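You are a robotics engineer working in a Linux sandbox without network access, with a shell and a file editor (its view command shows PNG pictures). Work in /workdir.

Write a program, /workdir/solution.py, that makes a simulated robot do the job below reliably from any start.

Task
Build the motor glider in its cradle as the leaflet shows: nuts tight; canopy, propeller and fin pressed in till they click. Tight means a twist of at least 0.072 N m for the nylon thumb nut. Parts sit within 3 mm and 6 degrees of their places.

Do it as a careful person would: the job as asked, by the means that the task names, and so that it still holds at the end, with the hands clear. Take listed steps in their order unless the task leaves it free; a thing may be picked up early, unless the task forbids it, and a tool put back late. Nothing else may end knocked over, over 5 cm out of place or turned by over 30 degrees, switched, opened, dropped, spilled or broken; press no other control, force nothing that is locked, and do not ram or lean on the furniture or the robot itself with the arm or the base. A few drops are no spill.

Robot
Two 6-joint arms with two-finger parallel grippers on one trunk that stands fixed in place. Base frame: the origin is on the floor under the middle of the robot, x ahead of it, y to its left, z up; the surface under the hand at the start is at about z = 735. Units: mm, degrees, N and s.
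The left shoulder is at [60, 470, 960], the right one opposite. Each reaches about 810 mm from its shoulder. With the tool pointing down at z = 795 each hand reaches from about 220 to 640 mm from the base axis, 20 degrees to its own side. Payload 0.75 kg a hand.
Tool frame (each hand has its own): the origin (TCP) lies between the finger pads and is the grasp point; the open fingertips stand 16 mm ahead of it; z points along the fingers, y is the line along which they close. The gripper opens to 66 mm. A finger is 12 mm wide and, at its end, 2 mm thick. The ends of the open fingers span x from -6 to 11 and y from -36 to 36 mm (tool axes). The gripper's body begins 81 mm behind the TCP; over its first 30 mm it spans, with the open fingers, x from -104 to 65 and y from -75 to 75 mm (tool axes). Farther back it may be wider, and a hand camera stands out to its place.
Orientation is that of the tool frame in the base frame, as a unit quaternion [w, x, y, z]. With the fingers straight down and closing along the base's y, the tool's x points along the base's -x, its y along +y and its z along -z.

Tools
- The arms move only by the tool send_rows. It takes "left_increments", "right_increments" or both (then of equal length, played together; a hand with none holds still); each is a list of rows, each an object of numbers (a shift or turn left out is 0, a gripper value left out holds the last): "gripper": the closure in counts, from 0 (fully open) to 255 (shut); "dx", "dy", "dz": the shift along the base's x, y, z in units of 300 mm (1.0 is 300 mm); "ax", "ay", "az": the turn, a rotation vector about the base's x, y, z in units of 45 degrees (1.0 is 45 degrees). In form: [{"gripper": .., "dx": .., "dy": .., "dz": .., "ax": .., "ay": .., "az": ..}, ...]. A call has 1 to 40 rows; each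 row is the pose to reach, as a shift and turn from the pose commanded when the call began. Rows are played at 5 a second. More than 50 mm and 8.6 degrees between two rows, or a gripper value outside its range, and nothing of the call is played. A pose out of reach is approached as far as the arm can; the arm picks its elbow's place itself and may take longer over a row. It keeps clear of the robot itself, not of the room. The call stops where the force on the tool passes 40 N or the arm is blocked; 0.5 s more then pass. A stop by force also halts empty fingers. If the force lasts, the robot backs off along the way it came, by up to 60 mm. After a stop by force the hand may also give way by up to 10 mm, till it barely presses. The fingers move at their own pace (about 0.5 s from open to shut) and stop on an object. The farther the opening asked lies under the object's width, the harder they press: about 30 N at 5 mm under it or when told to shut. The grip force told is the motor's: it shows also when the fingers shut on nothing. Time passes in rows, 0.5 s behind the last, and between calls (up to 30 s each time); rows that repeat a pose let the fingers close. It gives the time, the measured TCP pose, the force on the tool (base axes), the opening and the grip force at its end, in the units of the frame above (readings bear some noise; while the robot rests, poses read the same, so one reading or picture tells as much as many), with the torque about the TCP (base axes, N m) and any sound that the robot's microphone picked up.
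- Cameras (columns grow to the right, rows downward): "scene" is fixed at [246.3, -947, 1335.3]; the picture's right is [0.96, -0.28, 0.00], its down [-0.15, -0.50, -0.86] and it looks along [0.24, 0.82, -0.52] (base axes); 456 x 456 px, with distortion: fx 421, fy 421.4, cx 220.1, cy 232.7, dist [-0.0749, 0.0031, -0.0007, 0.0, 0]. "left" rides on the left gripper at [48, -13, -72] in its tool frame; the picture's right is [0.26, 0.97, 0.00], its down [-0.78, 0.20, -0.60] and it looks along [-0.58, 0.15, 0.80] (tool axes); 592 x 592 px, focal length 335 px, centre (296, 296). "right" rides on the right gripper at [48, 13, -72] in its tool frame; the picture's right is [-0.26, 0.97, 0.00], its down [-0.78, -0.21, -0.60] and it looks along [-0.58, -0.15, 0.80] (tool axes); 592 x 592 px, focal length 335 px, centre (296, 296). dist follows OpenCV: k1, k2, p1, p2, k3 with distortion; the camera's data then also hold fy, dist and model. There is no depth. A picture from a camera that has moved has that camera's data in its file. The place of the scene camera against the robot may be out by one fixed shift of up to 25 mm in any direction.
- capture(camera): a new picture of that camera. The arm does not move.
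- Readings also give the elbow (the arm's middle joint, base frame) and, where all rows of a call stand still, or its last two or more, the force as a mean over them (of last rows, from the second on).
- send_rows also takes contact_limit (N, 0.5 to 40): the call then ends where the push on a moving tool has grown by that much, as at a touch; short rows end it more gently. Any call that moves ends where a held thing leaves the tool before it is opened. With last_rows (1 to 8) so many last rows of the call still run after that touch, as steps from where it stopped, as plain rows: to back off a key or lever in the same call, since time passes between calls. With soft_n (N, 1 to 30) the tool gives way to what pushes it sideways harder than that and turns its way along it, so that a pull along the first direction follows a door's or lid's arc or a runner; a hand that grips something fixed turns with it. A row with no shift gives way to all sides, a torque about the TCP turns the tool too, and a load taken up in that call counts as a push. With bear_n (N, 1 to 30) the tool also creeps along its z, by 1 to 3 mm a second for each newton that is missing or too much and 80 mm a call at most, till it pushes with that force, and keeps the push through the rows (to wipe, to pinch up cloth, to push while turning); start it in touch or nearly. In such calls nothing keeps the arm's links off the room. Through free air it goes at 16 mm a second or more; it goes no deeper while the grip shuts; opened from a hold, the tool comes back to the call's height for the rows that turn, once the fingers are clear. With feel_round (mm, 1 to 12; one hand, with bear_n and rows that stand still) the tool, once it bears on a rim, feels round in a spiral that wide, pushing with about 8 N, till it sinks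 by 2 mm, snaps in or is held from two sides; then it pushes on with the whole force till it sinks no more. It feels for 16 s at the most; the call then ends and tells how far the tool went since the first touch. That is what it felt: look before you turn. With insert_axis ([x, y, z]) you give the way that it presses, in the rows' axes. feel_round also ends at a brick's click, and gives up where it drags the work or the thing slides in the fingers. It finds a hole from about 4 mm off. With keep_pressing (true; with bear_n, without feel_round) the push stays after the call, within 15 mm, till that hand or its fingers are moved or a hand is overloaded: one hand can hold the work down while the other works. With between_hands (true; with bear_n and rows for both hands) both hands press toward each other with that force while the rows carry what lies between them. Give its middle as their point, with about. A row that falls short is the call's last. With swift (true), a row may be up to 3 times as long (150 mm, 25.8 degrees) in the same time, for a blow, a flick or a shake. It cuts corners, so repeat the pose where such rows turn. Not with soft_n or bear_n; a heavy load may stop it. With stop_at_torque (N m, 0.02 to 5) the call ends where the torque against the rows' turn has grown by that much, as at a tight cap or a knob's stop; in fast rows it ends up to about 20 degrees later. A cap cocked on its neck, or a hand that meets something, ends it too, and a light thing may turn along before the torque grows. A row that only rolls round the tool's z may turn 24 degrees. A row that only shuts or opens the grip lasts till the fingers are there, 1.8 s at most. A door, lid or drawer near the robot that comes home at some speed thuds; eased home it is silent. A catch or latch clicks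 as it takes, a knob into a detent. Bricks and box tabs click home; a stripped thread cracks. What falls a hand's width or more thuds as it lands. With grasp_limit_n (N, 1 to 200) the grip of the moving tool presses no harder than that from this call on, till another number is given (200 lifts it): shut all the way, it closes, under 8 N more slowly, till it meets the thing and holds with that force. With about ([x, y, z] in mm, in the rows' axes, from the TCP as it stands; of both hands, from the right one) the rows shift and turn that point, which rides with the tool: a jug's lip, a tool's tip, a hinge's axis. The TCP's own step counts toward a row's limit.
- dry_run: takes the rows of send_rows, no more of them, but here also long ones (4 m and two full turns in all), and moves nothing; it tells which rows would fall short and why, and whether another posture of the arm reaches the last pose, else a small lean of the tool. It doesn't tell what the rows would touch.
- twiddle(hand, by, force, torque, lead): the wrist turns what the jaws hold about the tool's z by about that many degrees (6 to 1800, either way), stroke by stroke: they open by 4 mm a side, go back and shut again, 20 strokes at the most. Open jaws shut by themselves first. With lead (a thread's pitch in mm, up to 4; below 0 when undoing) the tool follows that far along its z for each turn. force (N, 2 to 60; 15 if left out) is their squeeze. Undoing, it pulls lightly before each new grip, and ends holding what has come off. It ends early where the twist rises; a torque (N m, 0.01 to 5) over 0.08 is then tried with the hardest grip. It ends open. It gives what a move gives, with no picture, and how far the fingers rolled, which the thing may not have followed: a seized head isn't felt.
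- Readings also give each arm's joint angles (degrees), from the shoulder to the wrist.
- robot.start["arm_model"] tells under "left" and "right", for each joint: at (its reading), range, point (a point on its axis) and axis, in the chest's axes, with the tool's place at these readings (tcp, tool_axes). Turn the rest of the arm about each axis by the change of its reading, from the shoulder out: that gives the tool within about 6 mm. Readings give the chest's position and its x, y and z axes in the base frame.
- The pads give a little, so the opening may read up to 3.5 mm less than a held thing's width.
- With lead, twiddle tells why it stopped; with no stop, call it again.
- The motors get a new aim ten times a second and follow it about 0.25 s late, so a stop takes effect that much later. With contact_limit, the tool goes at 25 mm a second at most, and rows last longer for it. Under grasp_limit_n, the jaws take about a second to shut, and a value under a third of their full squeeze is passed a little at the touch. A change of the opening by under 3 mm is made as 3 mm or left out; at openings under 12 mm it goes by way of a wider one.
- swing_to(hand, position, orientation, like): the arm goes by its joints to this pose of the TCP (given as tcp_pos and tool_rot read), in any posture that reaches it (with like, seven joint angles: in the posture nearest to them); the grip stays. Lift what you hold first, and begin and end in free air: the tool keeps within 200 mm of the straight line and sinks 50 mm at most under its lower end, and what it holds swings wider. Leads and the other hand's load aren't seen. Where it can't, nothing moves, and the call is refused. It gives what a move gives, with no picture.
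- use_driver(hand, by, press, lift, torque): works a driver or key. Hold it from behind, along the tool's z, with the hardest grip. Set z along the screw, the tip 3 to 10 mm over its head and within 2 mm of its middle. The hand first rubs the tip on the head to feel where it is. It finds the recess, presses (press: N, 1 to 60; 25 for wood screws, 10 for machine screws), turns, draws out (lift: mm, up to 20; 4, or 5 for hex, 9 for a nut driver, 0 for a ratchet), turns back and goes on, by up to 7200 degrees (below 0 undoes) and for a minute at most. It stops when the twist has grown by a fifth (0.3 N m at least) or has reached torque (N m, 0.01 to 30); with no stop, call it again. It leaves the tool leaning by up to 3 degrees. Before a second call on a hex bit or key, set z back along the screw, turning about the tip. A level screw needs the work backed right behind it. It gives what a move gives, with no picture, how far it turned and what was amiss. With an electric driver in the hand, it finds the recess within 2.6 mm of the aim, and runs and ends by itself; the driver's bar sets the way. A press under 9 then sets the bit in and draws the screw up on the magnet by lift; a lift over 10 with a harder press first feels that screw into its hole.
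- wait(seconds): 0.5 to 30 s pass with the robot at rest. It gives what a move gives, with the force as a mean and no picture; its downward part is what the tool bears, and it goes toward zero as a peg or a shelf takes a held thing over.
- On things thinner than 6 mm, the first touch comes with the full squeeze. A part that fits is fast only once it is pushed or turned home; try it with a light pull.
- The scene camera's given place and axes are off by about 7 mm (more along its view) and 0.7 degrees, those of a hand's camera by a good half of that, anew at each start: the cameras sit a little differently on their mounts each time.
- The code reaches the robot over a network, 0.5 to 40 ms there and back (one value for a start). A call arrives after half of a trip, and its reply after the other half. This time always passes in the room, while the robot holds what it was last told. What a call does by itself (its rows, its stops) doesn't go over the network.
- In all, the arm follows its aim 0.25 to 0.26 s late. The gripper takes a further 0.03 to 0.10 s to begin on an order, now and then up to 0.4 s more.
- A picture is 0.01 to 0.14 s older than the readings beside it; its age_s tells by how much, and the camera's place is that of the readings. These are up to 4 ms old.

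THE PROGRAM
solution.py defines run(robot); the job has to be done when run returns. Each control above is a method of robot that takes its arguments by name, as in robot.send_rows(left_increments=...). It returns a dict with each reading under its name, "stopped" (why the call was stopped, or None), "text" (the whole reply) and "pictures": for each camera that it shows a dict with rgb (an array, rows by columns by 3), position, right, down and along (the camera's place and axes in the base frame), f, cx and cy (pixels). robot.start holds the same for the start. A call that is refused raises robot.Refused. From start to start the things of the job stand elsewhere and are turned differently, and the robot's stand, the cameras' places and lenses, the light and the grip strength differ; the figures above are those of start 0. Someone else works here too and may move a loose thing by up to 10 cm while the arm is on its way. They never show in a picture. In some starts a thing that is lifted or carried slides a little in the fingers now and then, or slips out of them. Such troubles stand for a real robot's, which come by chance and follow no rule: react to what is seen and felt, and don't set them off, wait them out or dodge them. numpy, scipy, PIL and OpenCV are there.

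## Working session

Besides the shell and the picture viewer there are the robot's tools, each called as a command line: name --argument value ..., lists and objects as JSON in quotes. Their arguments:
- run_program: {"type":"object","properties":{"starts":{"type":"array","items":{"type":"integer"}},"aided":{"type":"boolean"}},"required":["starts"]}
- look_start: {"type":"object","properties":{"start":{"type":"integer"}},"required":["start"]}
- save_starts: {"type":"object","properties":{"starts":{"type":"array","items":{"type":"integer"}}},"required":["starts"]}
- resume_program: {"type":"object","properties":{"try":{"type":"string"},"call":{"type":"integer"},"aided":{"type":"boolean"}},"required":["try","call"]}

Start 0 reads:
time: 0.0
left_tcp_pos: [341.1, 91.0, 1004.1]
left_tool_rot: [-0.006, 0.002, 1.0, 0.009]
left_wrist_force: [-0.5, -0.8, 0.8]
left_moment: [0.03, 0.0, -0.04]
left_finger_gap: 66.0
left_grip_force: 0.0
left_joint angles: [53.5, 24.0, 0.0, 67.1, 0.0, 90.1, 53.2]
left_elbow: [164.8, 327.9, 1210.0]
right_tcp_pos: [262.9, -120.9, 1086.1]
right_tool_rot: [-0.004, -0.003, 1.0, -0.009]
right_wrist_force: [0.6, -0.7, 0.6]
right_moment: [0.01, -0.02, 0.01]
right_finger_gap: 66.0
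right_grip_force: 0.0
right_joint angles: [59.9, 10.0, 0.0, 72.2, -0.1, 98.9, 59.6]
right_elbow: [115.0, -373.9, 1245.0]
chest position: [-0.0, 0.0, 960.0]
chest axes: [[1.0, 0.0, 0.0], [0.0, 1.0, 0.0], [0.0, 0.0, 1.0]]
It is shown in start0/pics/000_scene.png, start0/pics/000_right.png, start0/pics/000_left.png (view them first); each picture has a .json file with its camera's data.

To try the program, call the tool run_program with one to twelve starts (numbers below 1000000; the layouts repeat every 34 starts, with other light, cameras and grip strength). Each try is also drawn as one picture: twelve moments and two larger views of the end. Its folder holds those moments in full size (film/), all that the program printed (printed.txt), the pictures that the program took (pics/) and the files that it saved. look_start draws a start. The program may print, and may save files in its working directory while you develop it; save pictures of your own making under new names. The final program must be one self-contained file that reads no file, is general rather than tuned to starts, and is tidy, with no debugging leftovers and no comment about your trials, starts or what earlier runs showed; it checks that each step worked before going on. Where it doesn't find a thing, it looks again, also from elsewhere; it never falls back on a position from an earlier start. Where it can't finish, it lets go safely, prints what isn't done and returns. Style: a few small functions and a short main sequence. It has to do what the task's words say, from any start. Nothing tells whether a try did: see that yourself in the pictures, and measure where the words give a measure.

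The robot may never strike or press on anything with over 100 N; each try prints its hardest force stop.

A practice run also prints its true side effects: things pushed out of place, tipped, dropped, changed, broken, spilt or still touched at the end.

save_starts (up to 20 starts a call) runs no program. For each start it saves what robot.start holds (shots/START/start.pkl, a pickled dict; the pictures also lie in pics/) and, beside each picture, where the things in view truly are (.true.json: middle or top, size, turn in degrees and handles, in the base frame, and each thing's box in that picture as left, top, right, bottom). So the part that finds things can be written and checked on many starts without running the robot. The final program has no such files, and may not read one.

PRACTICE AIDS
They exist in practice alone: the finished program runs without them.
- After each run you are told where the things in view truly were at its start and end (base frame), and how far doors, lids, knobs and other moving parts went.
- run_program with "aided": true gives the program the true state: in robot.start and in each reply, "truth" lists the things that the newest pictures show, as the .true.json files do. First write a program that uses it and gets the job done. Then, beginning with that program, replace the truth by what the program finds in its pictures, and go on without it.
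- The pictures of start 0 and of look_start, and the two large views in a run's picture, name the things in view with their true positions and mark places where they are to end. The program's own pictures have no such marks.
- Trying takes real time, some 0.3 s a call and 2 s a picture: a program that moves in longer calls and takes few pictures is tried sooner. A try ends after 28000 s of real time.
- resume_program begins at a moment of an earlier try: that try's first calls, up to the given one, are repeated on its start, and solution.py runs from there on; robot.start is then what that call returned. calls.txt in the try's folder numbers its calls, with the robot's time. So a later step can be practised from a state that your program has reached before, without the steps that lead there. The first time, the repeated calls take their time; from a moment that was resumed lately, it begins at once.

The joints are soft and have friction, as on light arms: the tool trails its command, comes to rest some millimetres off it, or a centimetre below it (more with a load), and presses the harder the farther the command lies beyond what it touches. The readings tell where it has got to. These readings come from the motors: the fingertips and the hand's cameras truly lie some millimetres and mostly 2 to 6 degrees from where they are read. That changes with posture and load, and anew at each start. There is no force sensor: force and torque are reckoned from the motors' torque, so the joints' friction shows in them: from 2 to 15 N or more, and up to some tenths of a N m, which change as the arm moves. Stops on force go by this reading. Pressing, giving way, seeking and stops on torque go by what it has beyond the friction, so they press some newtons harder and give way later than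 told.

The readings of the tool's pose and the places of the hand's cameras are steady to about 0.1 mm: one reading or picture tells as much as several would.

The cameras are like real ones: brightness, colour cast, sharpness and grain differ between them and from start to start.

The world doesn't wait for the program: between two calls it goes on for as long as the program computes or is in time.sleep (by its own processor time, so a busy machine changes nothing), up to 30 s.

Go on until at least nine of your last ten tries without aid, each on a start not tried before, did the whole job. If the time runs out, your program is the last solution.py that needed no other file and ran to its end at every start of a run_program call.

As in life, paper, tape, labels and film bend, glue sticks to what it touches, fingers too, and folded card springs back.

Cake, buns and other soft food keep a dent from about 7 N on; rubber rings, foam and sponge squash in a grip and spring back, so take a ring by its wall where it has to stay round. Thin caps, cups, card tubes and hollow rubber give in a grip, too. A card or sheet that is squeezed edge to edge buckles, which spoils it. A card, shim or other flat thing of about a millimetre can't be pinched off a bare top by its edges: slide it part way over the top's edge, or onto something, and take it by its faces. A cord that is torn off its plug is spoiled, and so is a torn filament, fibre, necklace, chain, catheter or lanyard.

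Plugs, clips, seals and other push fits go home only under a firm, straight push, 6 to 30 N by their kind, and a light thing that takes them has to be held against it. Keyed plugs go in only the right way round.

```bash
cd /workdir; ls -laR . | head -50; cat start0/pics/*.json; nproc; free -g; python3 -V
```

```text
.:
total 16
drwxr-xr-x  4 agent agent 4096 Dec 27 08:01 .
drwxr-xr-x 22 root  root  4096 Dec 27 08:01 ..
drwxr-xr-x  2 agent agent 4096 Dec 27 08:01 pics
drwxr-xr-x  3 agent agent 4096 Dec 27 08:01 start0

./pics:
total 8
drwxr-xr-x 2 agent agent 4096 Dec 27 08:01 .
drwxr-xr-x 4 agent agent 4096 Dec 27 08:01 ..

./start0:
total 12
drwxr-xr-x 3 agent agent 4096 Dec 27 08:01 .
drwxr-xr-x 4 agent agent 4096 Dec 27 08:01 ..
drwxr-xr-x 2 agent agent 4096 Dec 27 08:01 pics

./start0/pics:
total 1328
drwxr-xr-x 2 agent agent   4096 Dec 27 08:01 .
drwxr-xr-x 3 agent agent   4096 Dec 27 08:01 ..
-rw-r--r-- 1 agent agent    194 Jan  1  1970 000_left.json
-rw-r--r-- 1 agent agent 518699 Jan  1  1970 000_left.png
-rw-r--r-- 1 agent agent    199 Jan  1  1970 000_right.json
-rw-r--r-- 1 agent agent 527239 Jan  1  1970 000_right.png
-rw-r--r-- 1 agent agent    273 Jan  1  1970 000_scene.json
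-rw-r--r-- 1 agent agent 290256 Jan  1  1970 000_scene.png
{"position": [294.1, 76.4, 1076.4], "right": [-0.2508, 0.9678, 0.0191], "down": [0.784, 0.1916, 0.5905], "along": [0.5678, 0.1631, -0.8068], "f": 334.8, "cx": 296.0, "cy": 296.0, "age_s": 0.039}{"position": [215.0, -108.0, 1158.5], "right": [0.2526, 0.9674, -0.0202], "down": [0.7814, -0.1917, 0.5938], "along": [0.5706, -0.1658, -0.8044], "f": 334.8, "cx": 296.0, "cy": 296.0, "age_s": 0.024}{"position": [246.3, -947.0, 1335.3], "right": [0.9598, -0.2808, 0.0], "down": [-0.1455, -0.4973, -0.8553], "along": [0.2401, 0.8209, -0.5182], "f": 421.0, "cx": 220.1, "cy": 232.7, "fy": 421.4, "dist": [-0.0749, 0.0031, -0.0007, 0.0, 0], "model": "radial", "age_s": 0.035}2
               total        used        free      shared  buff/cache   available
Mem:               3           0           3           0           0           3
Swap:              0           0           0
Python 3.13.15
```

View /workdir/start0/pics/000_scene.png

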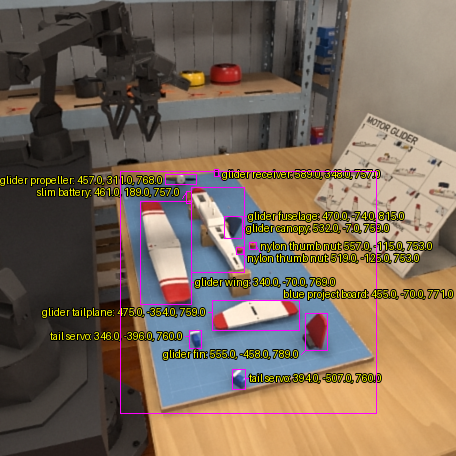

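View /workdir/start0/pics/000_right.png

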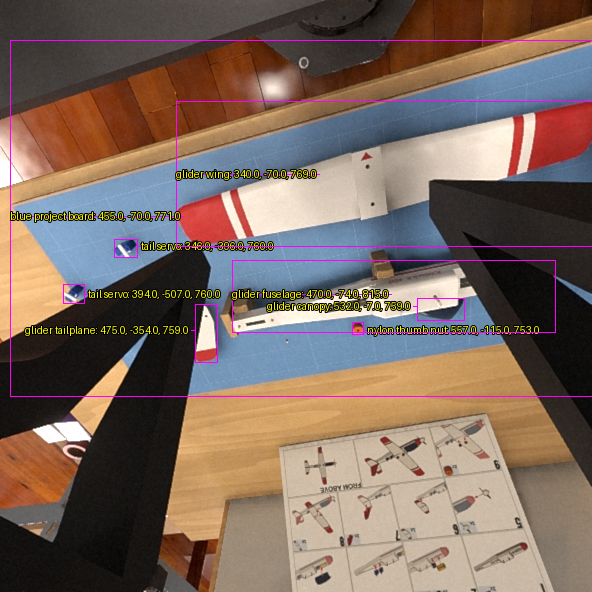

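View /workdir/start0/pics/000_left.png

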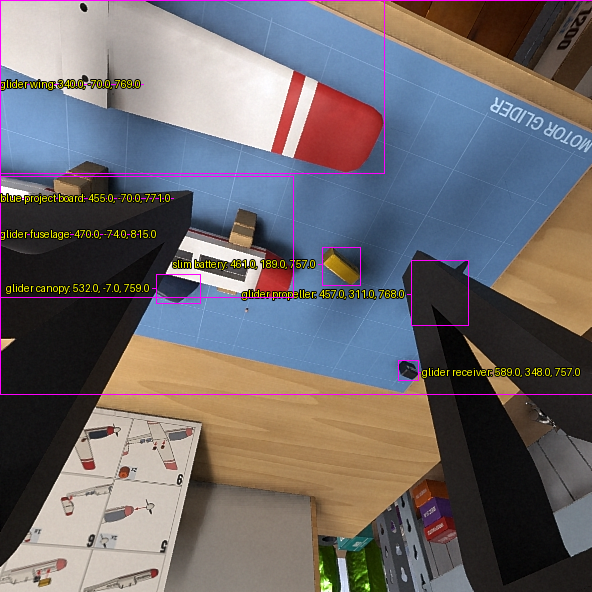

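save_starts --starts '[0,1,2,3,4,5,6,7,8,9,10,11,12,13,14,15,16]'

```text
shots/0: start.pkl, pics/000_scene.true.json, pics/000_right.true.json, pics/000_left.true.json
shots/1: start.pkl, pics/000_scene.true.json, pics/000_right.true.json, pics/000_left.true.json
shots/2: start.pkl, pics/000_scene.true.json, pics/000_right.true.json, pics/000_left.true.json
shots/3: start.pkl, pics/000_scene.true.json, pics/000_right.true.json, pics/000_left.true.json
shots/4: start.pkl, pics/000_scene.true.json, pics/000_right.true.json, pics/000_left.true.json
shots/5: start.pkl, pics/000_scene.true.json, pics/000_right.true.json, pics/000_left.true.json
shots/6: start.pkl, pics/000_scene.true.json, pics/000_right.true.json, pics/000_left.true.json
shots/7: start.pkl, pics/000_scene.true.json, pics/000_right.true.json, pics/000_left.true.json
shots/8: start.pkl, pics/000_scene.true.json, pics/000_right.true.json, pics/000_left.true.json
shots/9: start.pkl, pics/000_scene.true.json, pics/000_right.true.json, pics/000_left.true.json
shots/10: start.pkl, pics/000_scene.true.json, pics/000_right.true.json, pics/000_left.true.json
shots/11: start.pkl, pics/000_scene.true.json, pics/000_right.true.json, pics/000_left.true.json
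shots/12: start.pkl, pics/000_scene.true.json, pics/000_right.true.json, pics/000_left.true.json
shots/13: start.pkl, pics/000_scene.true.json, pics/000_right.true.json, pics/000_left.true.json
shots/14: start.pkl, pics/000_scene.true.json, pics/000_right.true.json, pics/000_left.true.json
shots/15: start.pkl, pics/000_scene.true.json, pics/000_right.true.json, pics/000_left.true.json
shots/16: start.pkl, pics/000_scene.true.json, pics/000_right.true.json, pics/000_left.true.json
```

save_starts --starts '[17,18,19,20,21,22,23,24,25,26,27,28,29,30,31,32,33]'

```text
shots/17: start.pkl, pics/000_scene.true.json, pics/000_right.true.json, pics/000_left.true.json
shots/18: start.pkl, pics/000_scene.true.json, pics/000_right.true.json, pics/000_left.true.json
shots/19: start.pkl, pics/000_scene.true.json, pics/000_right.true.json, pics/000_left.true.json
shots/20: start.pkl, pics/000_scene.true.json, pics/000_right.true.json, pics/000_left.true.json
shots/21: start.pkl, pics/000_scene.true.json, pics/000_right.true.json, pics/000_left.true.json
shots/22: start.pkl, pics/000_scene.true.json, pics/000_right.true.json, pics/000_left.true.json
shots/23: start.pkl, pics/000_scene.true.json, pics/000_right.true.json, pics/000_left.true.json
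shots/24: start.pkl, pics/000_scene.true.json, pics/000_right.true.json, pics/000_left.true.json
shots/25: start.pkl, pics/000_scene.true.json, pics/000_right.true.json, pics/000_left.true.json
shots/26: start.pkl, pics/000_scene.true.json, pics/000_right.true.json, pics/000_left.true.json
shots/27: start.pkl, pics/000_scene.true.json, pics/000_right.true.json, pics/000_left.true.json
shots/28: start.pkl, pics/000_scene.true.json, pics/000_right.true.json, pics/000_left.true.json
shots/29: start.pkl, pics/000_scene.true.json, pics/000_right.true.json, pics/000_left.true.json
shots/30: start.pkl, pics/000_scene.true.json, pics/000_right.true.json, pics/000_left.true.json
shots/31: start.pkl, pics/000_scene.true.json, pics/000_right.true.json, pics/000_left.true.json
shots/32: start.pkl, pics/000_scene.true.json, pics/000_right.true.json, pics/000_left.true.json
shots/33: start.pkl, pics/000_scene.true.json, pics/000_right.true.json, pics/000_left.true.json
```

```bash
cd /workdir; ls shots/0 shots/0/pics; cat shots/0/pics/000_scene.true.json; echo; python3 -c "
import pickle
d=pickle.load(open('shots/0/start.pkl','rb'))
for k,v in d.items():
    if k=='pictures':
        for c,p in v.items(): print(c,{a:(b if a!='rgb' else b.shape) for a,b in p.items()})
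    else: print(k,':',v)
"; pip list 2>/dev/null; which gcc g++ cc clang
```

```text
shots/0:
pics
start.pkl

shots/0/pics:
000_left.json
000_left.png
000_left.true.json
000_right.json
000_right.png
000_right.true.json
000_scene.json
000_scene.png
000_scene.true.json
{"time_s": 0.0, "things": [{"name": "slim battery", "centre": [461.0, 189.0, 757.0], "size": [44.0, 16.0, 20.0], "yaw": 68.0, "tilt": 0, "foot_top_z": [747.0, 767.0], "box": [186, 191, 191, 203]}, {"name": "glider receiver", "centre": [589.0, 348.0, 757.0], "size": [22.0, 14.0, 20.0], "yaw": 80.0, "tilt": 0, "foot_top_z": [747.0, 767.0], "box": [214, 169, 218, 176]}, {"name": "tail servo", "centre": [394.0, -507.0, 760.0], "size": [22.0, 18.0, 26.0], "yaw": 123.0, "tilt": 0, "foot_top_z": [747.0, 773.0], "box": [232, 369, 245, 389]}, {"name": "tail servo", "centre": [346.0, -396.0, 760.0], "size": [22.0, 18.0, 26.0], "yaw": 98.0, "tilt": 0, "foot_top_z": [747.0, 773.0], "box": [189, 330, 201, 348]}, {"name": "glider wing", "centre": [340.0, -70.0, 769.0], "size": [78.0, 462.0, 20.0], "yaw": 0.0, "tilt": 0, "foot_top_z": [759.0, 779.0], "box": [140, 201, 191, 304]}, {"name": "glider tailplane", "centre": [475.0, -354.0, 759.0], "size": [59.0, 172.0, 5.0], "yaw": -90.0, "tilt": 0, "foot_top_z": [757.0, 762.0], "box": [212, 300, 299, 330]}, {"name": "glider canopy", "centre": [532.0, -7.0, 759.0], "size": [92.0, 44.0, 25.0], "yaw": -123.0, "tilt": 0, "foot_top_z": [747.0, 772.0], "box": [224, 216, 242, 238]}, {"name": "nylon thumb nut", "centre": [519.0, -125.0, 753.0], "size": [16.0, 16.0, 12.0], "yaw": 34.0, "tilt": 0, "foot_top_z": [747.0, 759.0], "box": [236, 247, 243, 254]}, {"name": "nylon thumb nut", "centre": [557.0, -115.0, 753.0], "size": [16.0, 16.0, 12.0], "yaw": -164.0, "tilt": 0, "foot_top_z": [747.0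, 759.0], "box": [249, 242, 256, 249]}, {"name": "glider fin", "centre": [555.0, -458.0, 789.0], "size": [66.0, 5.0, 84.0], "yaw": -90.0, "tilt": 0, "foot_top_z": [747.0, 831.0], "box": [305, 313, 327, 350]}, {"name": "glider propeller", "centre": [457.0, 311.0, 768.0], "size": [108.0, 26.0, 45.0], "yaw": -180.0, "tilt": 90, "foot_top_z": [747.0, 789.0], "box": [165, 174, 196, 184]}, {"name": "glider fuselage", "centre": [470.0, -74.0, 815.0], "size": [407.0, 44.0, 64.0], "yaw": -90.0, "tilt": 0, "foot_top_z": [783.0, 847.0], "box": [191, 187, 244, 272]}, {"name": "blue project board", "centre": [455.0, -70.0, 771.0], "size": [900.0, 390.0, 72.0], "yaw": -90.0, "tilt": 0, "foot_top_z": [735.0, 807.0], "box": [120, 171, 376, 413]}]}
stopped : None
text : time: 0.0
left_tcp_pos: [341.1, 91.0, 1004.1]
left_tool_rot: [-0.006, 0.002, 1.0, 0.009]
left_wrist_force: [-0.5, -0.8, 0.8]
left_moment: [0.03, 0.0, -0.04]
left_finger_gap: 66.0
left_grip_force: 0.0
left_joint angles: [53.5, 24.0, 0.0, 67.1, 0.0, 90.1, 53.2]
left_elbow: [164.8, 327.9, 1210.0]
right_tcp_pos: [262.9, -120.9, 1086.1]
right_tool_rot: [-0.004, -0.003, 1.0, -0.009]
right_wrist_force: [0.6, -0.7, 0.6]
right_moment: [0.01, -0.02, 0.01]
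right_finger_gap: 66.0
right_grip_force: 0.0
right_joint angles: [59.9, 10.0, 0.0, 72.2, -0.1, 98.9, 59.6]
right_elbow: [115.0, -373.9, 1245.0]
chest position: [-0.0, 0.0, 960.0]
chest axes: [[1.0, 0.0, 0.0], [0.0, 1.0, 0.0], [0.0, 0.0, 1.0]]
time : 0.0
left_tcp_pos : [341.1, 91.0, 1004.1]
left_tool_rot : [-0.006, 0.002, 1.0, 0.009]
left_wrist_force : [-0.5, -0.8, 0.8]
left_moment : [0.03, 0.0, -0.04]
left_finger_gap : 66.0
left_grip_force : 0.0
left_joint angles : [53.5, 24.0, 0.0, 67.1, 0.0, 90.1, 53.2]
left_elbow : [164.8, 327.9, 1210.0]
right_tcp_pos : [262.9, -120.9, 1086.1]
right_tool_rot : [-0.004, -0.003, 1.0, -0.009]
right_wrist_force : [0.6, -0.7, 0.6]
right_moment : [0.01, -0.02, 0.01]
right_finger_gap : 66.0
right_grip_force : 0.0
right_joint angles : [59.9, 10.0, 0.0, 72.2, -0.1, 98.9, 59.6]
right_elbow : [115.0, -373.9, 1245.0]
chest position : [-0.0, 0.0, 960.0]
chest axes : [[1.0, 0.0, 0.0], [0.0, 1.0, 0.0], [0.0, 0.0, 1.0]]
scene {'position': array([ 246.3, -947. , 1335.3]), 'right': array([ 0.9598, -0.2808,  0.    ]), 'down': array([-0.1455, -0.4973, -0.8553]), 'along': array([ 0.2401,  0.8209, -0.5182]), 'f': 421.0, 'cx': 220.1, 'cy': 232.7, 'fy': 421.4, 'dist': array([-0.0749,  0.0031, -0.0007,  0.    ,  0.    ]), 'model': 'radial', 'age_s': 0.035, 'rgb': (456, 456, 3)}
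right {'position': array([ 215. , -108. , 1158.5]), 'right': array([ 0.2526,  0.9674, -0.0202]), 'down': array([ 0.7814, -0.1917,  0.5938]), 'along': array([ 0.5706, -0.1658, -0.8044]), 'f': 334.8, 'cx': 296.0, 'cy': 296.0, 'age_s': 0.024, 'rgb': (592, 592, 3)}
left {'position': array([ 294.1,   76.4, 1076.4]), 'right': array([-0.2508,  0.9678,  0.0191]), 'down': array([0.784 , 0.1916, 0.5905]), 'along': array([ 0.5678,  0.1631, -0.8068]), 'f': 334.8, 'cx': 296.0, 'cy': 296.0, 'age_s': 0.039, 'rgb': (592, 592, 3)}
arm_model : {'left': {'at': [53.46, 24.01, 0.0, 67.12, -0.04, 90.13, 53.16], 'range': [[-175.0, 175.0], [-104.0, 70.0], [0.0, 0.0], [2.0, 178.0], [-175.0, 175.0], [-105.0, 126.0], [-175.0, 175.0]], 'point': [[60.0, 470.0, -48.0], [60.0, 470.0, 0.0], [60.0, 470.0, 0.0], [165.1, 328.2, 249.8], [284.1, 167.6, 245.9], [343.7, 87.2, 243.9], [342.3, 89.1, 139.2]], 'axis': [[0.0, 0.0, -1.0], [0.8034, 0.5954, 0.0], [0.0, 0.0, 0.0], [0.8034, 0.5954, 0.0], [-0.5953, 0.8033, 0.0198], [0.8034, 0.5954, 0.0007], [0.0125, -0.0181, 0.9998]], 'slides': [False, False, False, False, False, False, False], 'tcp': [341.2, 90.9, 44.2], 'tool_axes': [[-0.9999, 0.0043, 0.0118], [0.0045, 0.9998, 0.0181], [-0.0117, 0.0181, -0.9998]]}, 'right': {'at': [59.88, 9.97, 0.0, 72.24, -0.05, 98.91, 59.56], 'range': [[-175.0, 175.0], [-104.0, 70.0], [0.0, 0.0], [2.0, 178.0], [-175.0, 175.0], [-105.0, 126.0], [-175.0, 175.0]], 'point': [[60.0, -470.0, -48.1], [60.0, -470.0, 0.0], [60.0, -470.0, 0.0], [115.5, -374.4, 285.2], [214.9, -203.0, 312.3], [264.7, -117.3, 325.9], [263.7, -119.1, 221.1]], 'axis': [[0.0, 0.0, 1.0], [-0.8649, 0.5019, 0.0], [0.0, 0.0, 0.0], [-0.8649, 0.5019, 0.0], [0.4972, 0.8569, 0.1357], [-0.8649, 0.502, -0.0009], [-0.009, -0.0172, -0.9998]], 'slides': [False, False, False, False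, False, False, False], 'tcp': [262.9, -120.7, 126.2], 'tool_axes': [[-1.0, -0.0046, 0.0082], [-0.0047, 0.9998, -0.0171], [-0.0082, -0.0172, -0.9998]]}}which: no gcc in (/usr/local/sbin:/usr/local/bin:/usr/sbin:/usr/bin:/sbin:/bin)
which: no g++ in (/usr/local/sbin:/usr/local/bin:/usr/sbin:/usr/bin:/sbin:/bin)
which: no cc in (/usr/local/sbin:/usr/local/bin:/usr/sbin:/usr/bin:/sbin:/bin)
which: no clang in (/usr/local/sbin:/usr/local/bin:/usr/sbin:/usr/bin:/sbin:/bin)
```

```bash
cd /workdir; python3 -c "
import numpy, scipy, cv2, PIL; print(numpy.__version__, scipy.__version__, cv2.__version__, PIL.__version__)
import pkgutil; print([m.name for m in pkgutil.iter_modules() if 'site-packages' in str(m.module_finder)])
"
python3 - <<'E'
import json,glob
for s in range(34):
    T={}
    for c in ['scene','left','right']:
        for t in json.load(open(f'shots/{s}/pics/000_{c}.true.json'))['things']:
            T[(t['name'],tuple(t['centre']))]=t
    ab={'slim battery':'bat','glider receiver':'rx','tail servo':'sv','glider wing':'wing','glider tailplane':'tp','glider canopy':'can','nylon thumb nut':'nut','glider fin':'fin','glider propeller':'prop','glider fuselage':'FUS','blue project board':'BRD'}
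    print(s,' '.join(f"{ab.get(k[0],k[0])}({int(t['centre'][0])},{int(t['centre'][1])};{int(t['yaw'])})" for k,t in sorted(T.items(),key=lambda x:ab.get(x[0][0],x[0][0]))))
E
```

```text
2.3.5 1.16.1 4.12.0 12.3.0
['OpenGL', 'PIL', 'absl', 'etils', 'fsspec', 'glfw', 'importlib_resources', 'mujoco', 'numpy', 'scipy', 'typing_extensions', 'zipp']
0 BRD(455,-70;-90) FUS(470,-74;-90) bat(461,189;68) can(532,-7;-123) fin(555,-458;-90) nut(519,-125;34) nut(557,-115;-164) prop(457,311;-180) rx(589,348;80) sv(394,-507;123) sv(346,-396;98) tp(475,-354;-90) wing(340,-70;0)
1 BRD(505,-70;-90) FUS(520,-74;-90) bat(521,176;65) can(615,215;-90) fin(605,-458;-90) prop(507,311;-180) rx(714,311;149) sv(319,-157;113) sv(471,-497;147) tp(525,-354;-90) wing(390,-70;0)
2 BRD(505,-70;-90) FUS(520,-74;-90) bat(465,162;-52) can(571,193;167) fin(605,-458;-90) nut(553,369;5) nut(576,-409;80) prop(507,311;-180) rx(597,331;-3) sv(318,-300;7) sv(492,-206;156) tp(525,-354;-90) wing(390,-70;0)
3 BRD(555,-20;-90) FUS(570,-24;-90) bat(534,296;-26) can(594,207;-170) fin(655,-408;-90) nut(636,384;153) nut(639,-74;-139) prop(557,361;-180) rx(701,365;109) sv(535,-372;-40) sv(522,-201;33) tp(575,-304;-90) wing(440,-20;0)
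4 BRD(555,-20;-90) FUS(570,-24;-90) bat(452,332;-142) can(625,221;-19) fin(655,-408;-90) nut(764,352;150) prop(557,361;-180) rx(658,428;-88) sv(454,-312;-64) sv(533,-208;-56) tp(575,-304;-90) wing(440,-20;0)
5 BRD(555,-20;-90) FUS(570,-24;-90) bat(544,440;118) can(606,279;92) carbon arm(299,684;3) fin(655,-408;-90) nut(608,175;88) nut(625,-150;38) prop(557,361;-180) rx(746,358;-102) sv(530,-357;-171) sv(425,-465;89) tp(575,-304;-90) wing(440,-20;0)
6 BRD(455,-70;-90) FUS(470,-74;-90) bat(423,212;-67) can(519,189;94) fin(555,-458;-90) nut(557,301;-88) prop(457,311;-180) rx(529,69;-49) sv(407,-199;-68) sv(312,-448;48) tp(475,-354;-90) wing(340,-70;0)
7 BRD(505,-20;-90) FUS(520,-24;-90) bat(469,41;-103) can(571,259;-141) fin(605,-408;-90) nut(662,352;113) nut(593,-69;-76) prop(507,361;-180) rx(564,410;140) sv(399,-322;123) sv(420,-411;-13) tp(525,-304;-90) wing(390,-20;0)
8 BRD(555,80;-90) FUS(570,76;-90) bat(451,350;102) can(613,357;25) fin(655,-308;-90) nut(712,438;104) nut(626,-274;19) prop(557,461;-180) sv(400,-295;62) sv(454,-257;-4) tp(575,-204;-90) wing(440,80;0)
9 BRD(555,-20;-90) FUS(570,-24;-90) bat(597,455;-17) can(593,262;-83) fin(655,-408;-90) prop(557,361;-180) rx(696,355;-113) sv(462,-399;143) sv(490,-442;-14) tp(575,-304;-90) wing(440,-20;0)
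10 BRD(555,-20;-90) FUS(570,-24;-90) bat(567,444;-47) can(632,199;115) fin(655,-408;-90) nut(650,-78;-159) prop(557,361;-180) rx(741,389;52) sv(476,-374;-159) sv(420,-430;-71) tp(575,-304;-90) wing(440,-20;0)
11 BRD(555,-20;-90) FUS(570,-24;-90) bat(466,348;122) can(749,373;-164) fin(655,-408;-90) nut(656,285;54) nut(725,-430;57) prop(557,361;-180) rx(643,236;51) sv(459,-469;-128) sv(438,-335;-105) tp(575,-304;-90) wing(440,-20;0)
12 BRD(555,-20;-90) FUS(570,-24;-90) bat(570,227;99) can(651,158;92) fin(655,-408;-90) nut(703,398;34) prop(557,361;-180) rx(644,411;-14) sv(519,-136;-105) sv(473,-438;-106) tp(575,-304;-90) wing(440,-20;0)
13 BRD(555,-20;-90) FUS(570,-24;-90) bat(530,205;-87) can(620,186;107) fin(655,-408;-90) nut(715,372;-146) nut(730,-481;-105) prop(557,361;-180) rx(638,345;-145) sv(470,-449;24) sv(396,-353;-161) tp(575,-304;-90) wing(440,-20;0)
14 BRD(555,-20;-90) FUS(570,-24;-90) bat(506,94;-77) can(604,223;-48) fin(655,-408;-90) nut(643,34;29) nut(655,104;-8) prop(557,361;-180) rx(716,421;-118) sv(552,-360;-107) sv(556,-428;144) tp(575,-304;-90) wing(440,-20;0)
15 BRD(555,-20;-90) FUS(570,-24;-90) bat(442,362;-124) can(617,275;-75) fin(655,-408;-90) prop(557,361;-180) rx(594,455;23) sv(414,-291;151) sv(531,-429;132) tp(575,-304;-90) wing(440,-20;0)
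16 BRD(555,-20;-90) FUS(570,-24;-90) bat(531,462;-7) can(730,410;-70) fin(655,-408;-90) nut(664,418;-57) nut(598,-226;169) prop(557,361;-180) rx(602,263;-107) sv(413,-413;-97) sv(565,-429;-99) tp(575,-304;-90) wing(440,-20;0)
17 FUS(570,-24;-90) bat(495,419;-10) can(665,265;-90) fin(655,-408;-90) nut(715,393;146) nut(742,-463;175) prop(557,361;-180) rx(641,194;89) sv(421,-333;83) sv(370,-250;-91) tp(575,-304;-90) wing(440,-20;0)
18 BRD(505,-70;-90) FUS(520,-74;-90) bat(403,231;-133) can(556,218;42) fin(605,-458;-90) nut(631,391;-176) nut(598,113;122) prop(507,311;-180) rx(646,320;161) sv(480,-250;34) sv(374,-555;-16) tp(525,-354;-90) wing(390,-70;0)
19 bat(444,276;-84) can(739,421;-45) fin(655,-408;-90) nut(623,250;110) nut(740,-420;44) prop(557,361;-180) rx(618,287;-82) sv(455,-369;-135) sv(450,-277;89) tp(575,-304;-90) wing(440,-20;0)
20 BRD(455,-70;-90) FUS(470,-74;-90) bat(444,194;-66) can(542,21;105) fin(555,-458;-90) nut(532,232;-156) nut(545,-538;180) prop(457,311;-180) rx(674,330;93) sv(423,-212;-149) sv(453,-532;101) tp(475,-354;-90) wing(340,-70;0)
21 BRD(555,-20;-90) FUS(570,-24;-90) bat(522,193;9) can(618,268;-39) fin(655,-408;-90) nut(613,182;79) nut(651,103;169) prop(557,361;-180) rx(665,413;125) sv(388,-280;-73) sv(519,-445;-16) tp(575,-304;-90) wing(440,-20;0)
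22 BRD(555,80;-90) FUS(570,76;-90) bat(548,395;-156) can(627,326;89) fin(655,-308;-90) nut(723,265;-150) nut(667,203;86) prop(557,461;-180) rx(777,498;-86) sv(417,-211;-173) sv(522,-347;-63) tp(575,-204;-90) wing(440,80;0)
23 BRD(455,-70;-90) FUS(470,-74;-90) bat(466,218;-42) can(543,33;106) fin(555,-458;-90) nut(525,142;167) nut(537,-204;-2) prop(457,311;-180) rx(564,186;136) sv(262,-227;-71) sv(355,-347;51) tp(475,-354;-90) wing(340,-70;0)
24 BRD(555,-20;-90) FUS(570,-24;-90) bat(457,273;17) can(714,409;-128) fin(655,-408;-90) nut(630,-83;55) prop(557,361;-180) rx(656,116;-53) sv(517,-362;42) sv(452,-376;153) tp(575,-304;-90) wing(440,-20;0)
25 BRD(555,30;-90) FUS(570,26;-90) bat(544,502;-172) can(721,460;71) fin(655,-358;-90) nut(590,313;108) nut(615,-189;-13) prop(557,411;-180) rx(615,274;-17) sv(531,-351;90) sv(515,-139;35) tp(575,-254;-90) wing(440,30;0)
26 BRD(555,-20;-90) FUS(570,-24;-90) bat(449,333;20) can(597,253;-179) fin(655,-408;-90) nut(706,343;-105) prop(557,361;-180) sv(437,-288;-10) sv(450,-398;104) tp(575,-304;-90) wing(440,-20;0)
27 BRD(555,80;-90) FUS(570,76;-90) bat(559,392;-54) can(616,333;2) fin(655,-308;-90) nut(636,150;37) nut(629,-79;-134) prop(557,461;-180) rx(703,524;-59) sv(433,-345;-169) sv(451,-182;-118) tp(575,-204;-90) wing(440,80;0)
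28 BRD(555,-20;-90) FUS(570,-24;-90) bat(437,316;-131) can(601,220;44) fin(655,-408;-90) nut(631,-29;103) nut(597,-490;5) prop(557,361;-180) rx(623,295;-96) sv(510,-198;75) sv(421,-413;25) tp(575,-304;-90) wing(440,-20;0)
29 BRD(505,-70;-90) FUS(520,-74;-90) bat(485,222;-170) can(546,394;-150) fin(605,-458;-90) nut(652,341;-37) prop(507,311;-180) sv(454,-166;76) sv(383,-374;142) tp(525,-354;-90) wing(390,-70;0)
30 BRD(505,-20;-90) FUS(520,-24;-90) bat(386,250;-109) can(543,276;-27) fin(605,-408;-90) nut(677,391;83) prop(507,361;-180) rx(586,457;-83) sv(412,-409;-139) sv(458,-88;-142) tp(525,-304;-90) wing(390,-20;0)
31 BRD(555,-20;-90) FUS(570,-24;-90) bat(364,37;-110) can(626,225;111) fin(655,-408;-90) nut(624,72;13) prop(557,361;-180) rx(724,363;67) sv(489,-358;-8) sv(537,-427;-3) tp(575,-304;-90) wing(440,-20;0)
32 BRD(555,80;-90) FUS(570,76;-90) bat(452,465;138) can(595,367;113) fin(655,-308;-90) nut(662,59;39) prop(557,461;-180) rx(687,518;2) sv(405,-283;-105) sv(480,-287;0) tp(575,-204;-90) wing(440,80;0)
33 BRD(555,-20;-90) FUS(570,-24;-90) bat(476,246;-32) can(677,398;90) fin(655,-408;-90) nut(648,187;85) prop(557,361;-180) sv(474,-468;152) sv(440,-331;-164) tp(575,-304;-90) wing(440,-20;0)
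```

```bash
cd /workdir; python3 - <<'E'
import cv2,numpy as np
ims=[cv2.imread(f'shots/{s}/pics/000_scene.png') for s in range(1,13)]
ims=[cv2.resize(i,(456,456)) for i in ims]
cv2.imwrite('pics/m.png',np.vstack([np.hstack(ims[r*4:r*4+4]) for r in range(3)]))
E
```

```text
(no output)
```

View /workdir/pics/m.png

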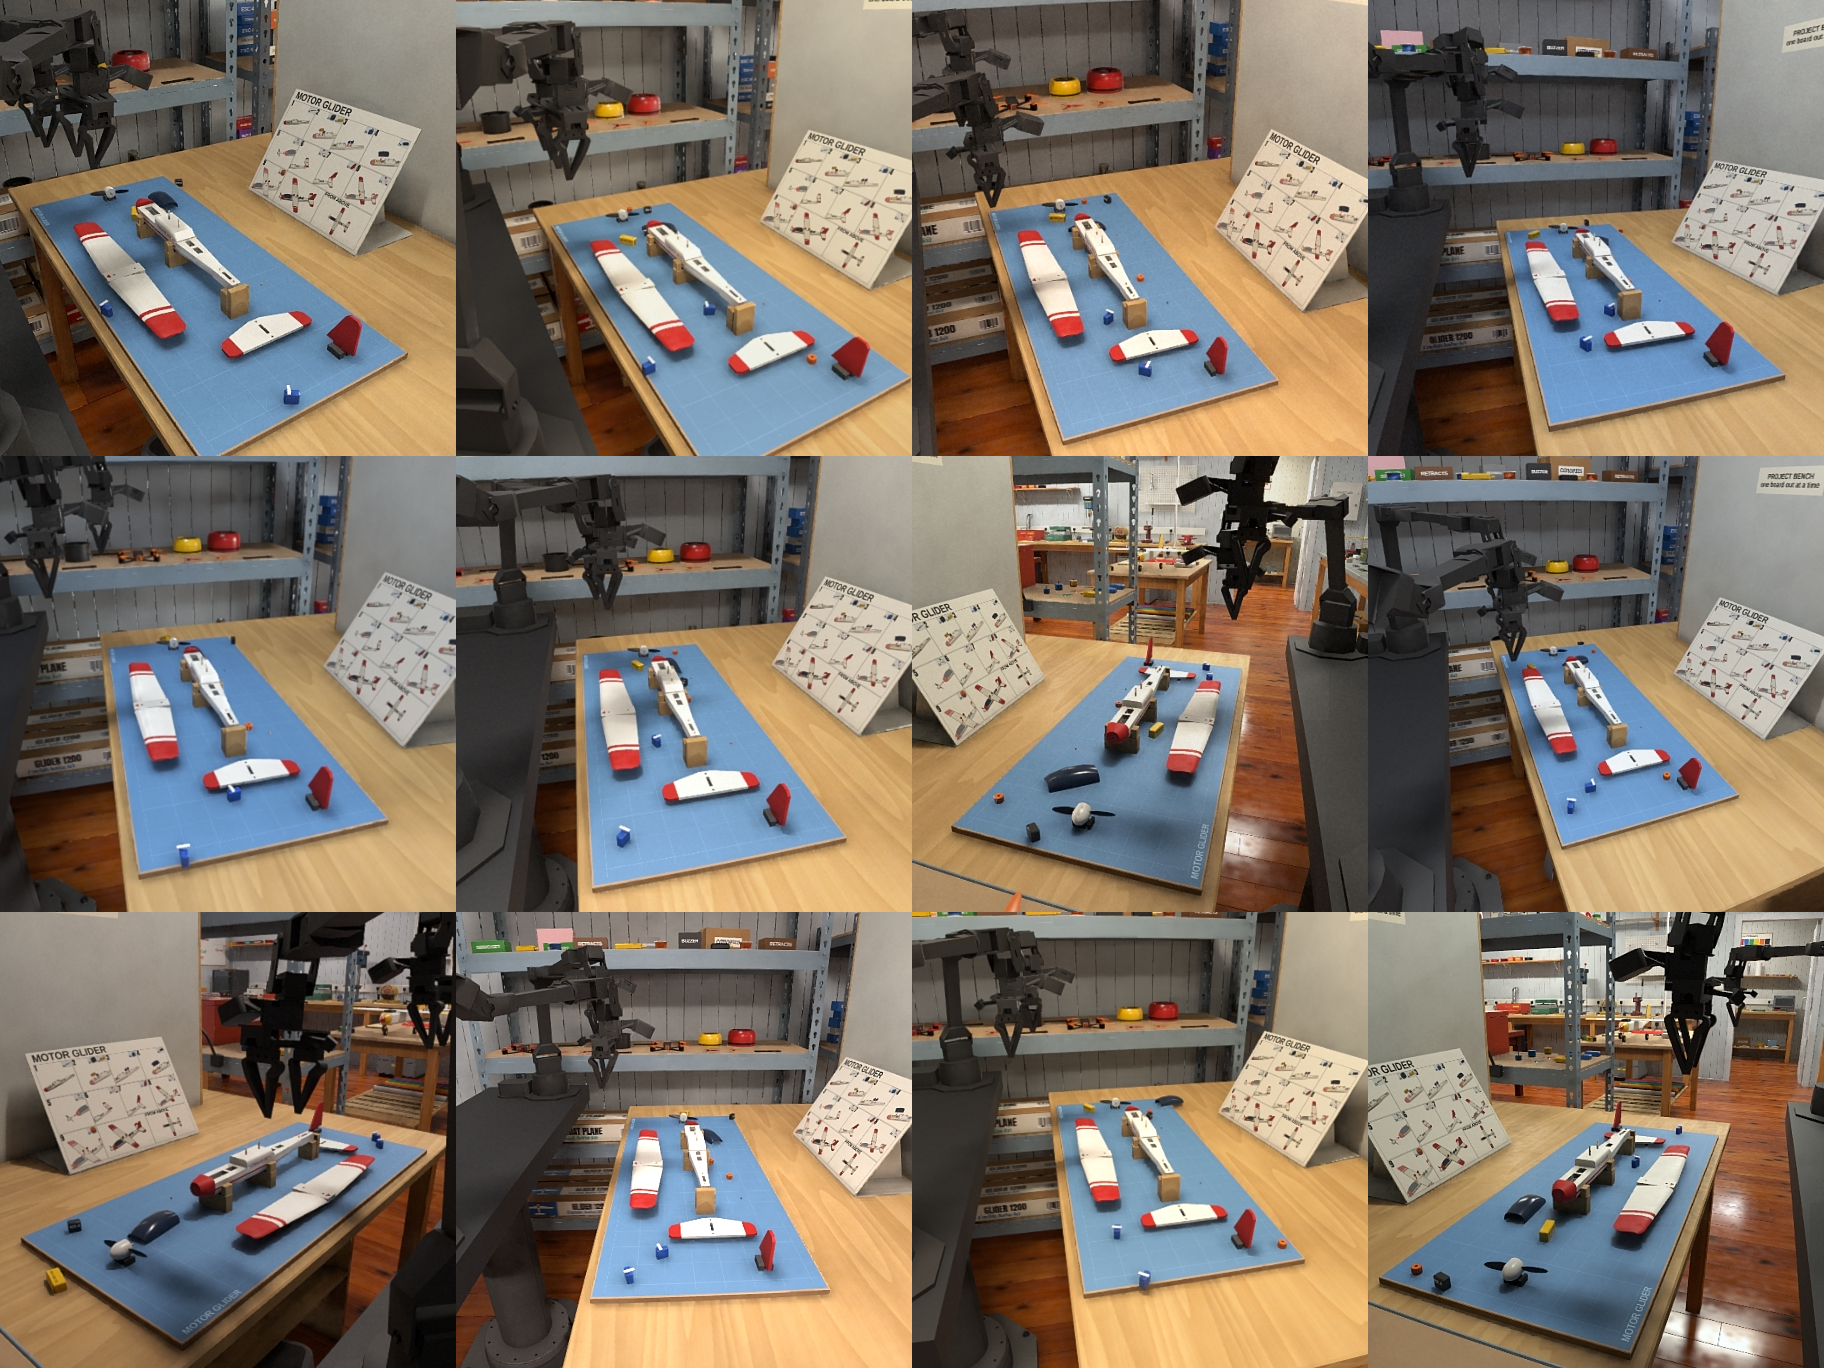

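look_start --start 9

```text
time: 0.0
left_tcp_pos: [357.0, 217.5, 1005.6]
left_tool_rot: [-0.008, 0.001, 1.0, 0.006]
left_wrist_force: [-0.3, 0.0, 0.2]
left_moment: [0.02, -0.04, 0.05]
left_finger_gap: 66.1
left_grip_force: 0.0
left_joint angles: [40.3, 7.3, 0.0, 91.3, 0.1, 82.5, 40.1]
left_elbow: [134.1, 407.1, 1249.9]
right_tcp_pos: [275.7, -88.0, 1064.7]
right_tool_rot: [-0.004, -0.003, 1.0, -0.011]
right_wrist_force: [0.2, -0.4, 1.3]
right_moment: [-0.03, -0.01, 0.0]
right_finger_gap: 66.1
right_grip_force: 0.1
right_joint angles: [60.6, 17.1, 0.0, 66.2, -0.1, 98.0, 60.3]
right_elbow: [131.1, -344.1, 1229.1]
chest position: [-0.0, 0.0, 959.9]
chest axes: [[1.0, 0.0, 0.0], [0.0, 1.0, 0.0], [0.0, 0.0, 1.0]]
pictures: runs/003_start9/pics/000_scene.png, runs/003_start9/pics/000_right.png, runs/003_start9/pics/000_left.png
```

```bash
cd /workdir; python3 - <<'E'
import pickle,numpy as np
for s in range(34):
    d=pickle.load(open(f'shots/{s}/start.pkl','rb'))
    p=d['pictures']
    print(s,np.round(d['left_tcp_pos']),np.round(d['right_tcp_pos']),d['chest position'],np.round(p['scene']['position']),p['scene']['f'],p['left']['f'],p['right']['f'],p['left']['rgb'].shape[:2],p['scene']['rgb'].shape[:2], 'dist' in p['left'], d['arm_model']['left']['point'][1])
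E
```

```text
0 [ 341.   91. 1004.] [ 263. -121. 1086.] [-0.0, 0.0, 960.0] [ 246. -947. 1335.] 421.0 334.8 334.8 (592, 592) (456, 456) False [60.0, 470.0, 0.0]
1 [ 323.  144. 1005.] [ 336. -106. 1037.] [-0.1, 0.2, 960.0] [ 123. -885. 1322.] 512.1 334.8 334.8 (592, 592) (456, 456) False [60.0, 470.0, 0.0]
2 [ 276.   85. 1051.] [ 266. -113. 1062.] [-0.1, -0.1, 960.0] [ 118. -821. 1278.] 436.6 334.8 334.8 (592, 592) (456, 456) False [60.0, 470.0, 0.0]
3 [ 315.  163. 1102.] [ 334. -114. 1027.] [-0.1, 0.2, 959.9] [  243. -1102.  1441.] 566.2 334.8 334.8 (592, 592) (456, 456) False [60.0, 470.0, 0.0]
4 [ 295.  198. 1127.] [ 284.  -51. 1038.] [0.0, 0.1, 960.1] [ 309. -862. 1152.] 383.3 334.8 334.8 (592, 592) (456, 456) False [60.0, 470.0, 0.0]
5 [ 370.  256. 1082.] [ 276.  -83. 1058.] [-0.0, -0.1, 960.0] [ 367. -910. 1240.] 443.2 334.8 334.8 (592, 592) (456, 456) False [60.0, 470.0, 0.0]
6 [ 321.  149. 1005.] [ 337. -100. 1040.] [-0.1, 0.0, 959.9] [ 306. -898. 1229.] 410.0 334.8 334.8 (592, 592) (456, 456) False [60.0, 470.0, 0.0]
7 [ 312.  167. 1109.] [ 337. -101. 1004.] [0.1, -0.1, 960.1] [ 268.  824. 1194.] 414.0 334.8 334.8 (592, 592) (456, 456) False [60.0, 470.0, 0.0]
8 [ 350.  229. 1029.] [ 347.  -55. 1003.] [-0.0, -0.2, 960.1] [ 267. -775. 1307.] 359.4 334.8 334.8 (592, 592) (456, 456) False [60.0, 470.0, 0.0]
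9 [ 357.  218. 1006.] [ 276.  -88. 1065.] [-0.0, 0.0, 959.9] [  30.  762. 1178.] 479.0 334.8 334.8 (592, 592) (456, 456) False [60.0, 470.0, 0.0]
10 [ 305.  180. 1093.] [ 348.  -50. 1003.] [0.1, 0.1, 960.0] [ 466. -895. 1203.] 368.2 334.8 334.8 (592, 592) (456, 456) False [60.0, 470.0, 0.0]
11 [ 315.  162. 1065.] [ 274.  -92. 1059.] [0.1, -0.1, 960.1] [ 329. -973. 1254.] 427.5 334.8 334.8 (592, 592) (456, 456) False [60.0, 470.0, 0.0]
12 [ 356.  220. 1058.] [ 358. -678. 1061.] [0.1, -0.1, 959.9] [ 269.  822. 1149.] 442.7 334.8 334.8 (592, 592) (456, 456) False [60.0, 470.0, 0.0]
13 [ 332.  123. 1053.] [ 311. -169. 1058.] [-0.0, 0.0, 959.9] [  321. -1246.  1383.] 579.9 334.8 334.8 (592, 592) (456, 456) False [60.0, 470.0, 0.0]
14 [ 356.  218. 1005.] [ 336. -107. 1035.] [-0.1, 0.0, 960.0] [ 124.  122. 2115.] 557.5 334.8 334.8 (592, 592) (456, 456) False [60.0, 470.0, 0.0]
15 [ 311.  170. 1051.] [ 340.  -92. 1003.] [-0.0, 0.0, 960.1] [  189. -1128.  1387.] 552.8 334.8 334.8 (592, 592) (456, 456) False [60.0, 470.0, 0.0]
16 [ 313.  168. 1083.] [ 337. -100. 1004.] [-0.0, 0.0, 960.1] [  -11. -1157.  1204.] 579.9 334.8 334.8 (592, 592) (456, 456) False [60.0, 470.0, 0.0]
17 [ 311.  170. 1089.] [ 340. -700. 1027.] [0.1, 0.1, 960.1] [    6. -1330.  1399.] 579.9 334.8 334.8 (592, 592) (456, 456) False [60.0, 470.0, 0.0]
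18 [ 305.  181. 1082.] [ 282.  -61. 1045.] [0.0, -0.0, 960.1] [  82.  744. 1158.] 422.6 334.8 334.8 (592, 592) (456, 456) False [60.0, 470.0, 0.0]
19 [ 300.  189. 1125.] [ 342. -699. 1056.] [0.0, 0.0, 960.0] [   -2. -1402.  1188.] 579.9 334.8 334.8 (592, 592) (456, 456) False [60.0, 470.0, 0.0]
20 [ 330.  125. 1044.] [ 308. -175. 1074.] [0.1, -0.1, 960.1] [ 109. -887. 1296.] 443.5 334.8 334.8 (592, 592) (456, 456) False [60.0, 470.0, 0.0]
21 [ 366.  200. 1005.] [ 340.  -92. 1004.] [0.0, -0.1, 959.9] [  217. -1161.  1382.] 517.3 334.8 334.8 (592, 592) (456, 456) False [60.0, 470.0, 0.0]
22 [ 437.  335. 1036.] [ 286.  -37. 1056.] [0.0, -0.0, 960.0] [ 202. -743. 1291.] 450.5 334.8 334.8 (592, 592) (456, 456) False [60.0, 470.0, 0.0]
23 [ 262.  125. 1074.] [ 332. -119. 1005.] [0.2, -0.1, 960.1] [ 241. -863. 1297.] 480.5 334.8 334.8 (592, 592) (456, 456) False [60.0, 470.0, 0.0]
24 [ 359.  213. 1053.] [ 352. -683.  995.] [-0.1, -0.1, 960.0] [ 469.  910. 1153.] 369.0 334.8 334.8 (592, 592) (456, 456) False [60.0, 470.0, 0.0]
25 [ 352.  226. 1072.] [ 348.  -52. 1004.] [-0.0, -0.0, 960.1] [  68. -662. 1253.] 495.8 334.8 334.8 (592, 592) (456, 456) False [60.0, 470.0, 0.0]
26 [ 304.  182. 1089.] [ 274.  -89. 1068.] [0.0, -0.0, 959.9] [ 210. -880. 1089.] 433.0 334.8 334.8 (592, 592) (456, 456) False [60.0, 470.0, 0.0]
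27 [ 374.  284. 1091.] [ 346.  -63. 1037.] [0.1, 0.1, 960.0] [ 444. -845. 1289.] 360.1 334.8 334.8 (592, 592) (456, 456) False [60.0, 470.0, 0.0]
28 [ 315.  161. 1028.] [ 331. -122. 1028.] [-0.1, -0.0, 959.9] [ 415. -950. 1157.] 467.5 334.8 334.8 (592, 592) (456, 456) False [60.0, 470.0, 0.0]
29 [ 353.  225. 1034.] [ 276.  -85. 1053.] [0.0, -0.1, 960.0] [  -61. -1150.  1132.] 579.9 334.8 334.8 (592, 592) (456, 456) False [60.0, 470.0, 0.0]
30 [ 296.  195. 1117.] [ 278.  -77. 1078.] [-0.0, -0.1, 960.0] [  44. -774. 1216.] 374.7 334.8 334.8 (592, 592) (456, 456) False [60.0, 470.0, 0.0]
31 [ 357.  219. 1033.] [ 336. -106. 1038.] [0.0, -0.1, 959.9] [ 488.  855. 1171.] 370.8 334.8 334.8 (592, 592) (456, 456) False [60.0, 470.0, 0.0]
32 [ 385.  301. 1071.] [ 286.  -37. 1060.] [-0.1, 0.1, 959.8] [  44. -676. 1179.] 381.6 334.8 334.8 (592, 592) (456, 456) False [60.0, 470.0, 0.0]
33 [ 294.  198. 1098.] [ 346.  -68. 1004.] [0.1, 0.1, 959.9] [   96. -1165.  1449.] 579.9 334.8 334.8 (592, 592) (456, 456) False [60.0, 470.0, 0.0]
```

```bash
mkdir -p /workdir/dev && cd /workdir && cat > dev/base0.py <<'E'
import numpy as np, pickle, time, os
from scipy.spatial.transform import Rotation as Rot
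DOWN=np.diag([-1.,1,-1])
def q2R(q): return Rot.from_quat([q[1],q[2],q[3],q[0]]).as_matrix()
def R2q(R):
    q=Rot.from_matrix(R).as_quat(); return [float(q[3]),float(q[0]),float(q[1]),float(q[2])]
def rv(v): return Rot.from_rotvec(np.radians(v)).as_matrix()
def ori(yaw=0,pitch=0,roll=0): return rv([0,0,yaw])@rv([0,-pitch,0])@rv([roll,0,0])@DOWN
LOG=[]
class Arm:
    def __init__(s,robot,h):
        s.r=robot;s.h=h;s.last=robot.start
        s.p=np.array(robot.start[h+'_tcp_pos']);s.R=q2R(robot.start[h+'_tool_rot'])
    def move(s,p,R=None,g=None,step=30,hold=1,**kw):
        R=s.R if R is None else R
        p=np.array(p,float)
        d=p-s.p; w=np.degrees(Rot.from_matrix(R@s.R.T).as_rotvec())
        n=max(1,int(np.ceil(max(np.linalg.norm(d)/step,np.linalg.norm(w)/7))))
        rows=[]
        for i in list(range(1,n+1))+[n]*hold:
            a=d*i/n/300;b=w*i/n/45
            r=dict(dx=a[0],dy=a[1],dz=a[2],ax=b[0],ay=b[1],az=b[2])
            if g is not None: r['gripper']=g
            rows.append({k:float(v) for k,v in r.items()})
        s.last=s.r.send_rows(**{s.h+'_increments':rows},**kw)
        s.p=p;s.R=R
        m=np.array(s.last[s.h+'_tcp_pos']); e=np.degrees(Rot.from_matrix(q2R(s.last[s.h+'_tool_rot'])@R.T).as_rotvec())
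        print(s.h,'to',p.round(1),'err',(m-p).round(1),e.round(1),'F',s.last[s.h+'_wrist_force'],'stop',s.last['stopped'],list(s.last['pictures']) if s.last.get('pictures') else None)
        return s.last
    def shot(s):
        r=s.r.capture(camera=s.h); LOG.append(r); return r
E
cat dev/base0.py > solution.py; cat >> solution.py <<'E'
def run(robot):
    print(os.getcwd(), os.listdir('.'), os.path.exists('/workdir/dev'))
    L=Arm(robot,'left');Rr=Arm(robot,'right')
    print([k for k in dir(robot) if not k.startswith('_')])
    r=L.move([340,300,1050],ori(0));print(r['text'])
    t=time.time()
    for p,o in [([620,-150,980],ori(0,25)),([720,-160,960],ori(0,30)),([740,-80,960],ori(0,30)),([740,-200,900],ori(0,30)),([740,-80,900],ori(0,30))]:
        Rr.move(p,o);r=Rr.shot()
    print(r['text'], time.time()-t)
    Rr.move([600,-100,1000],ori(0))
    for y in [-400,-280,-160,-60]:
        Rr.move([430,y,900],ori(0,-15));Rr.shot()
    Rr.move([350,-400,1050],ori(0))
    for y in [0,100,200,310]:
        L.move([430,y,900],ori(0,-15));L.shot()
    pickle.dump(LOG,open('log.pkl','wb'))
E
```

```text
(no output)
```

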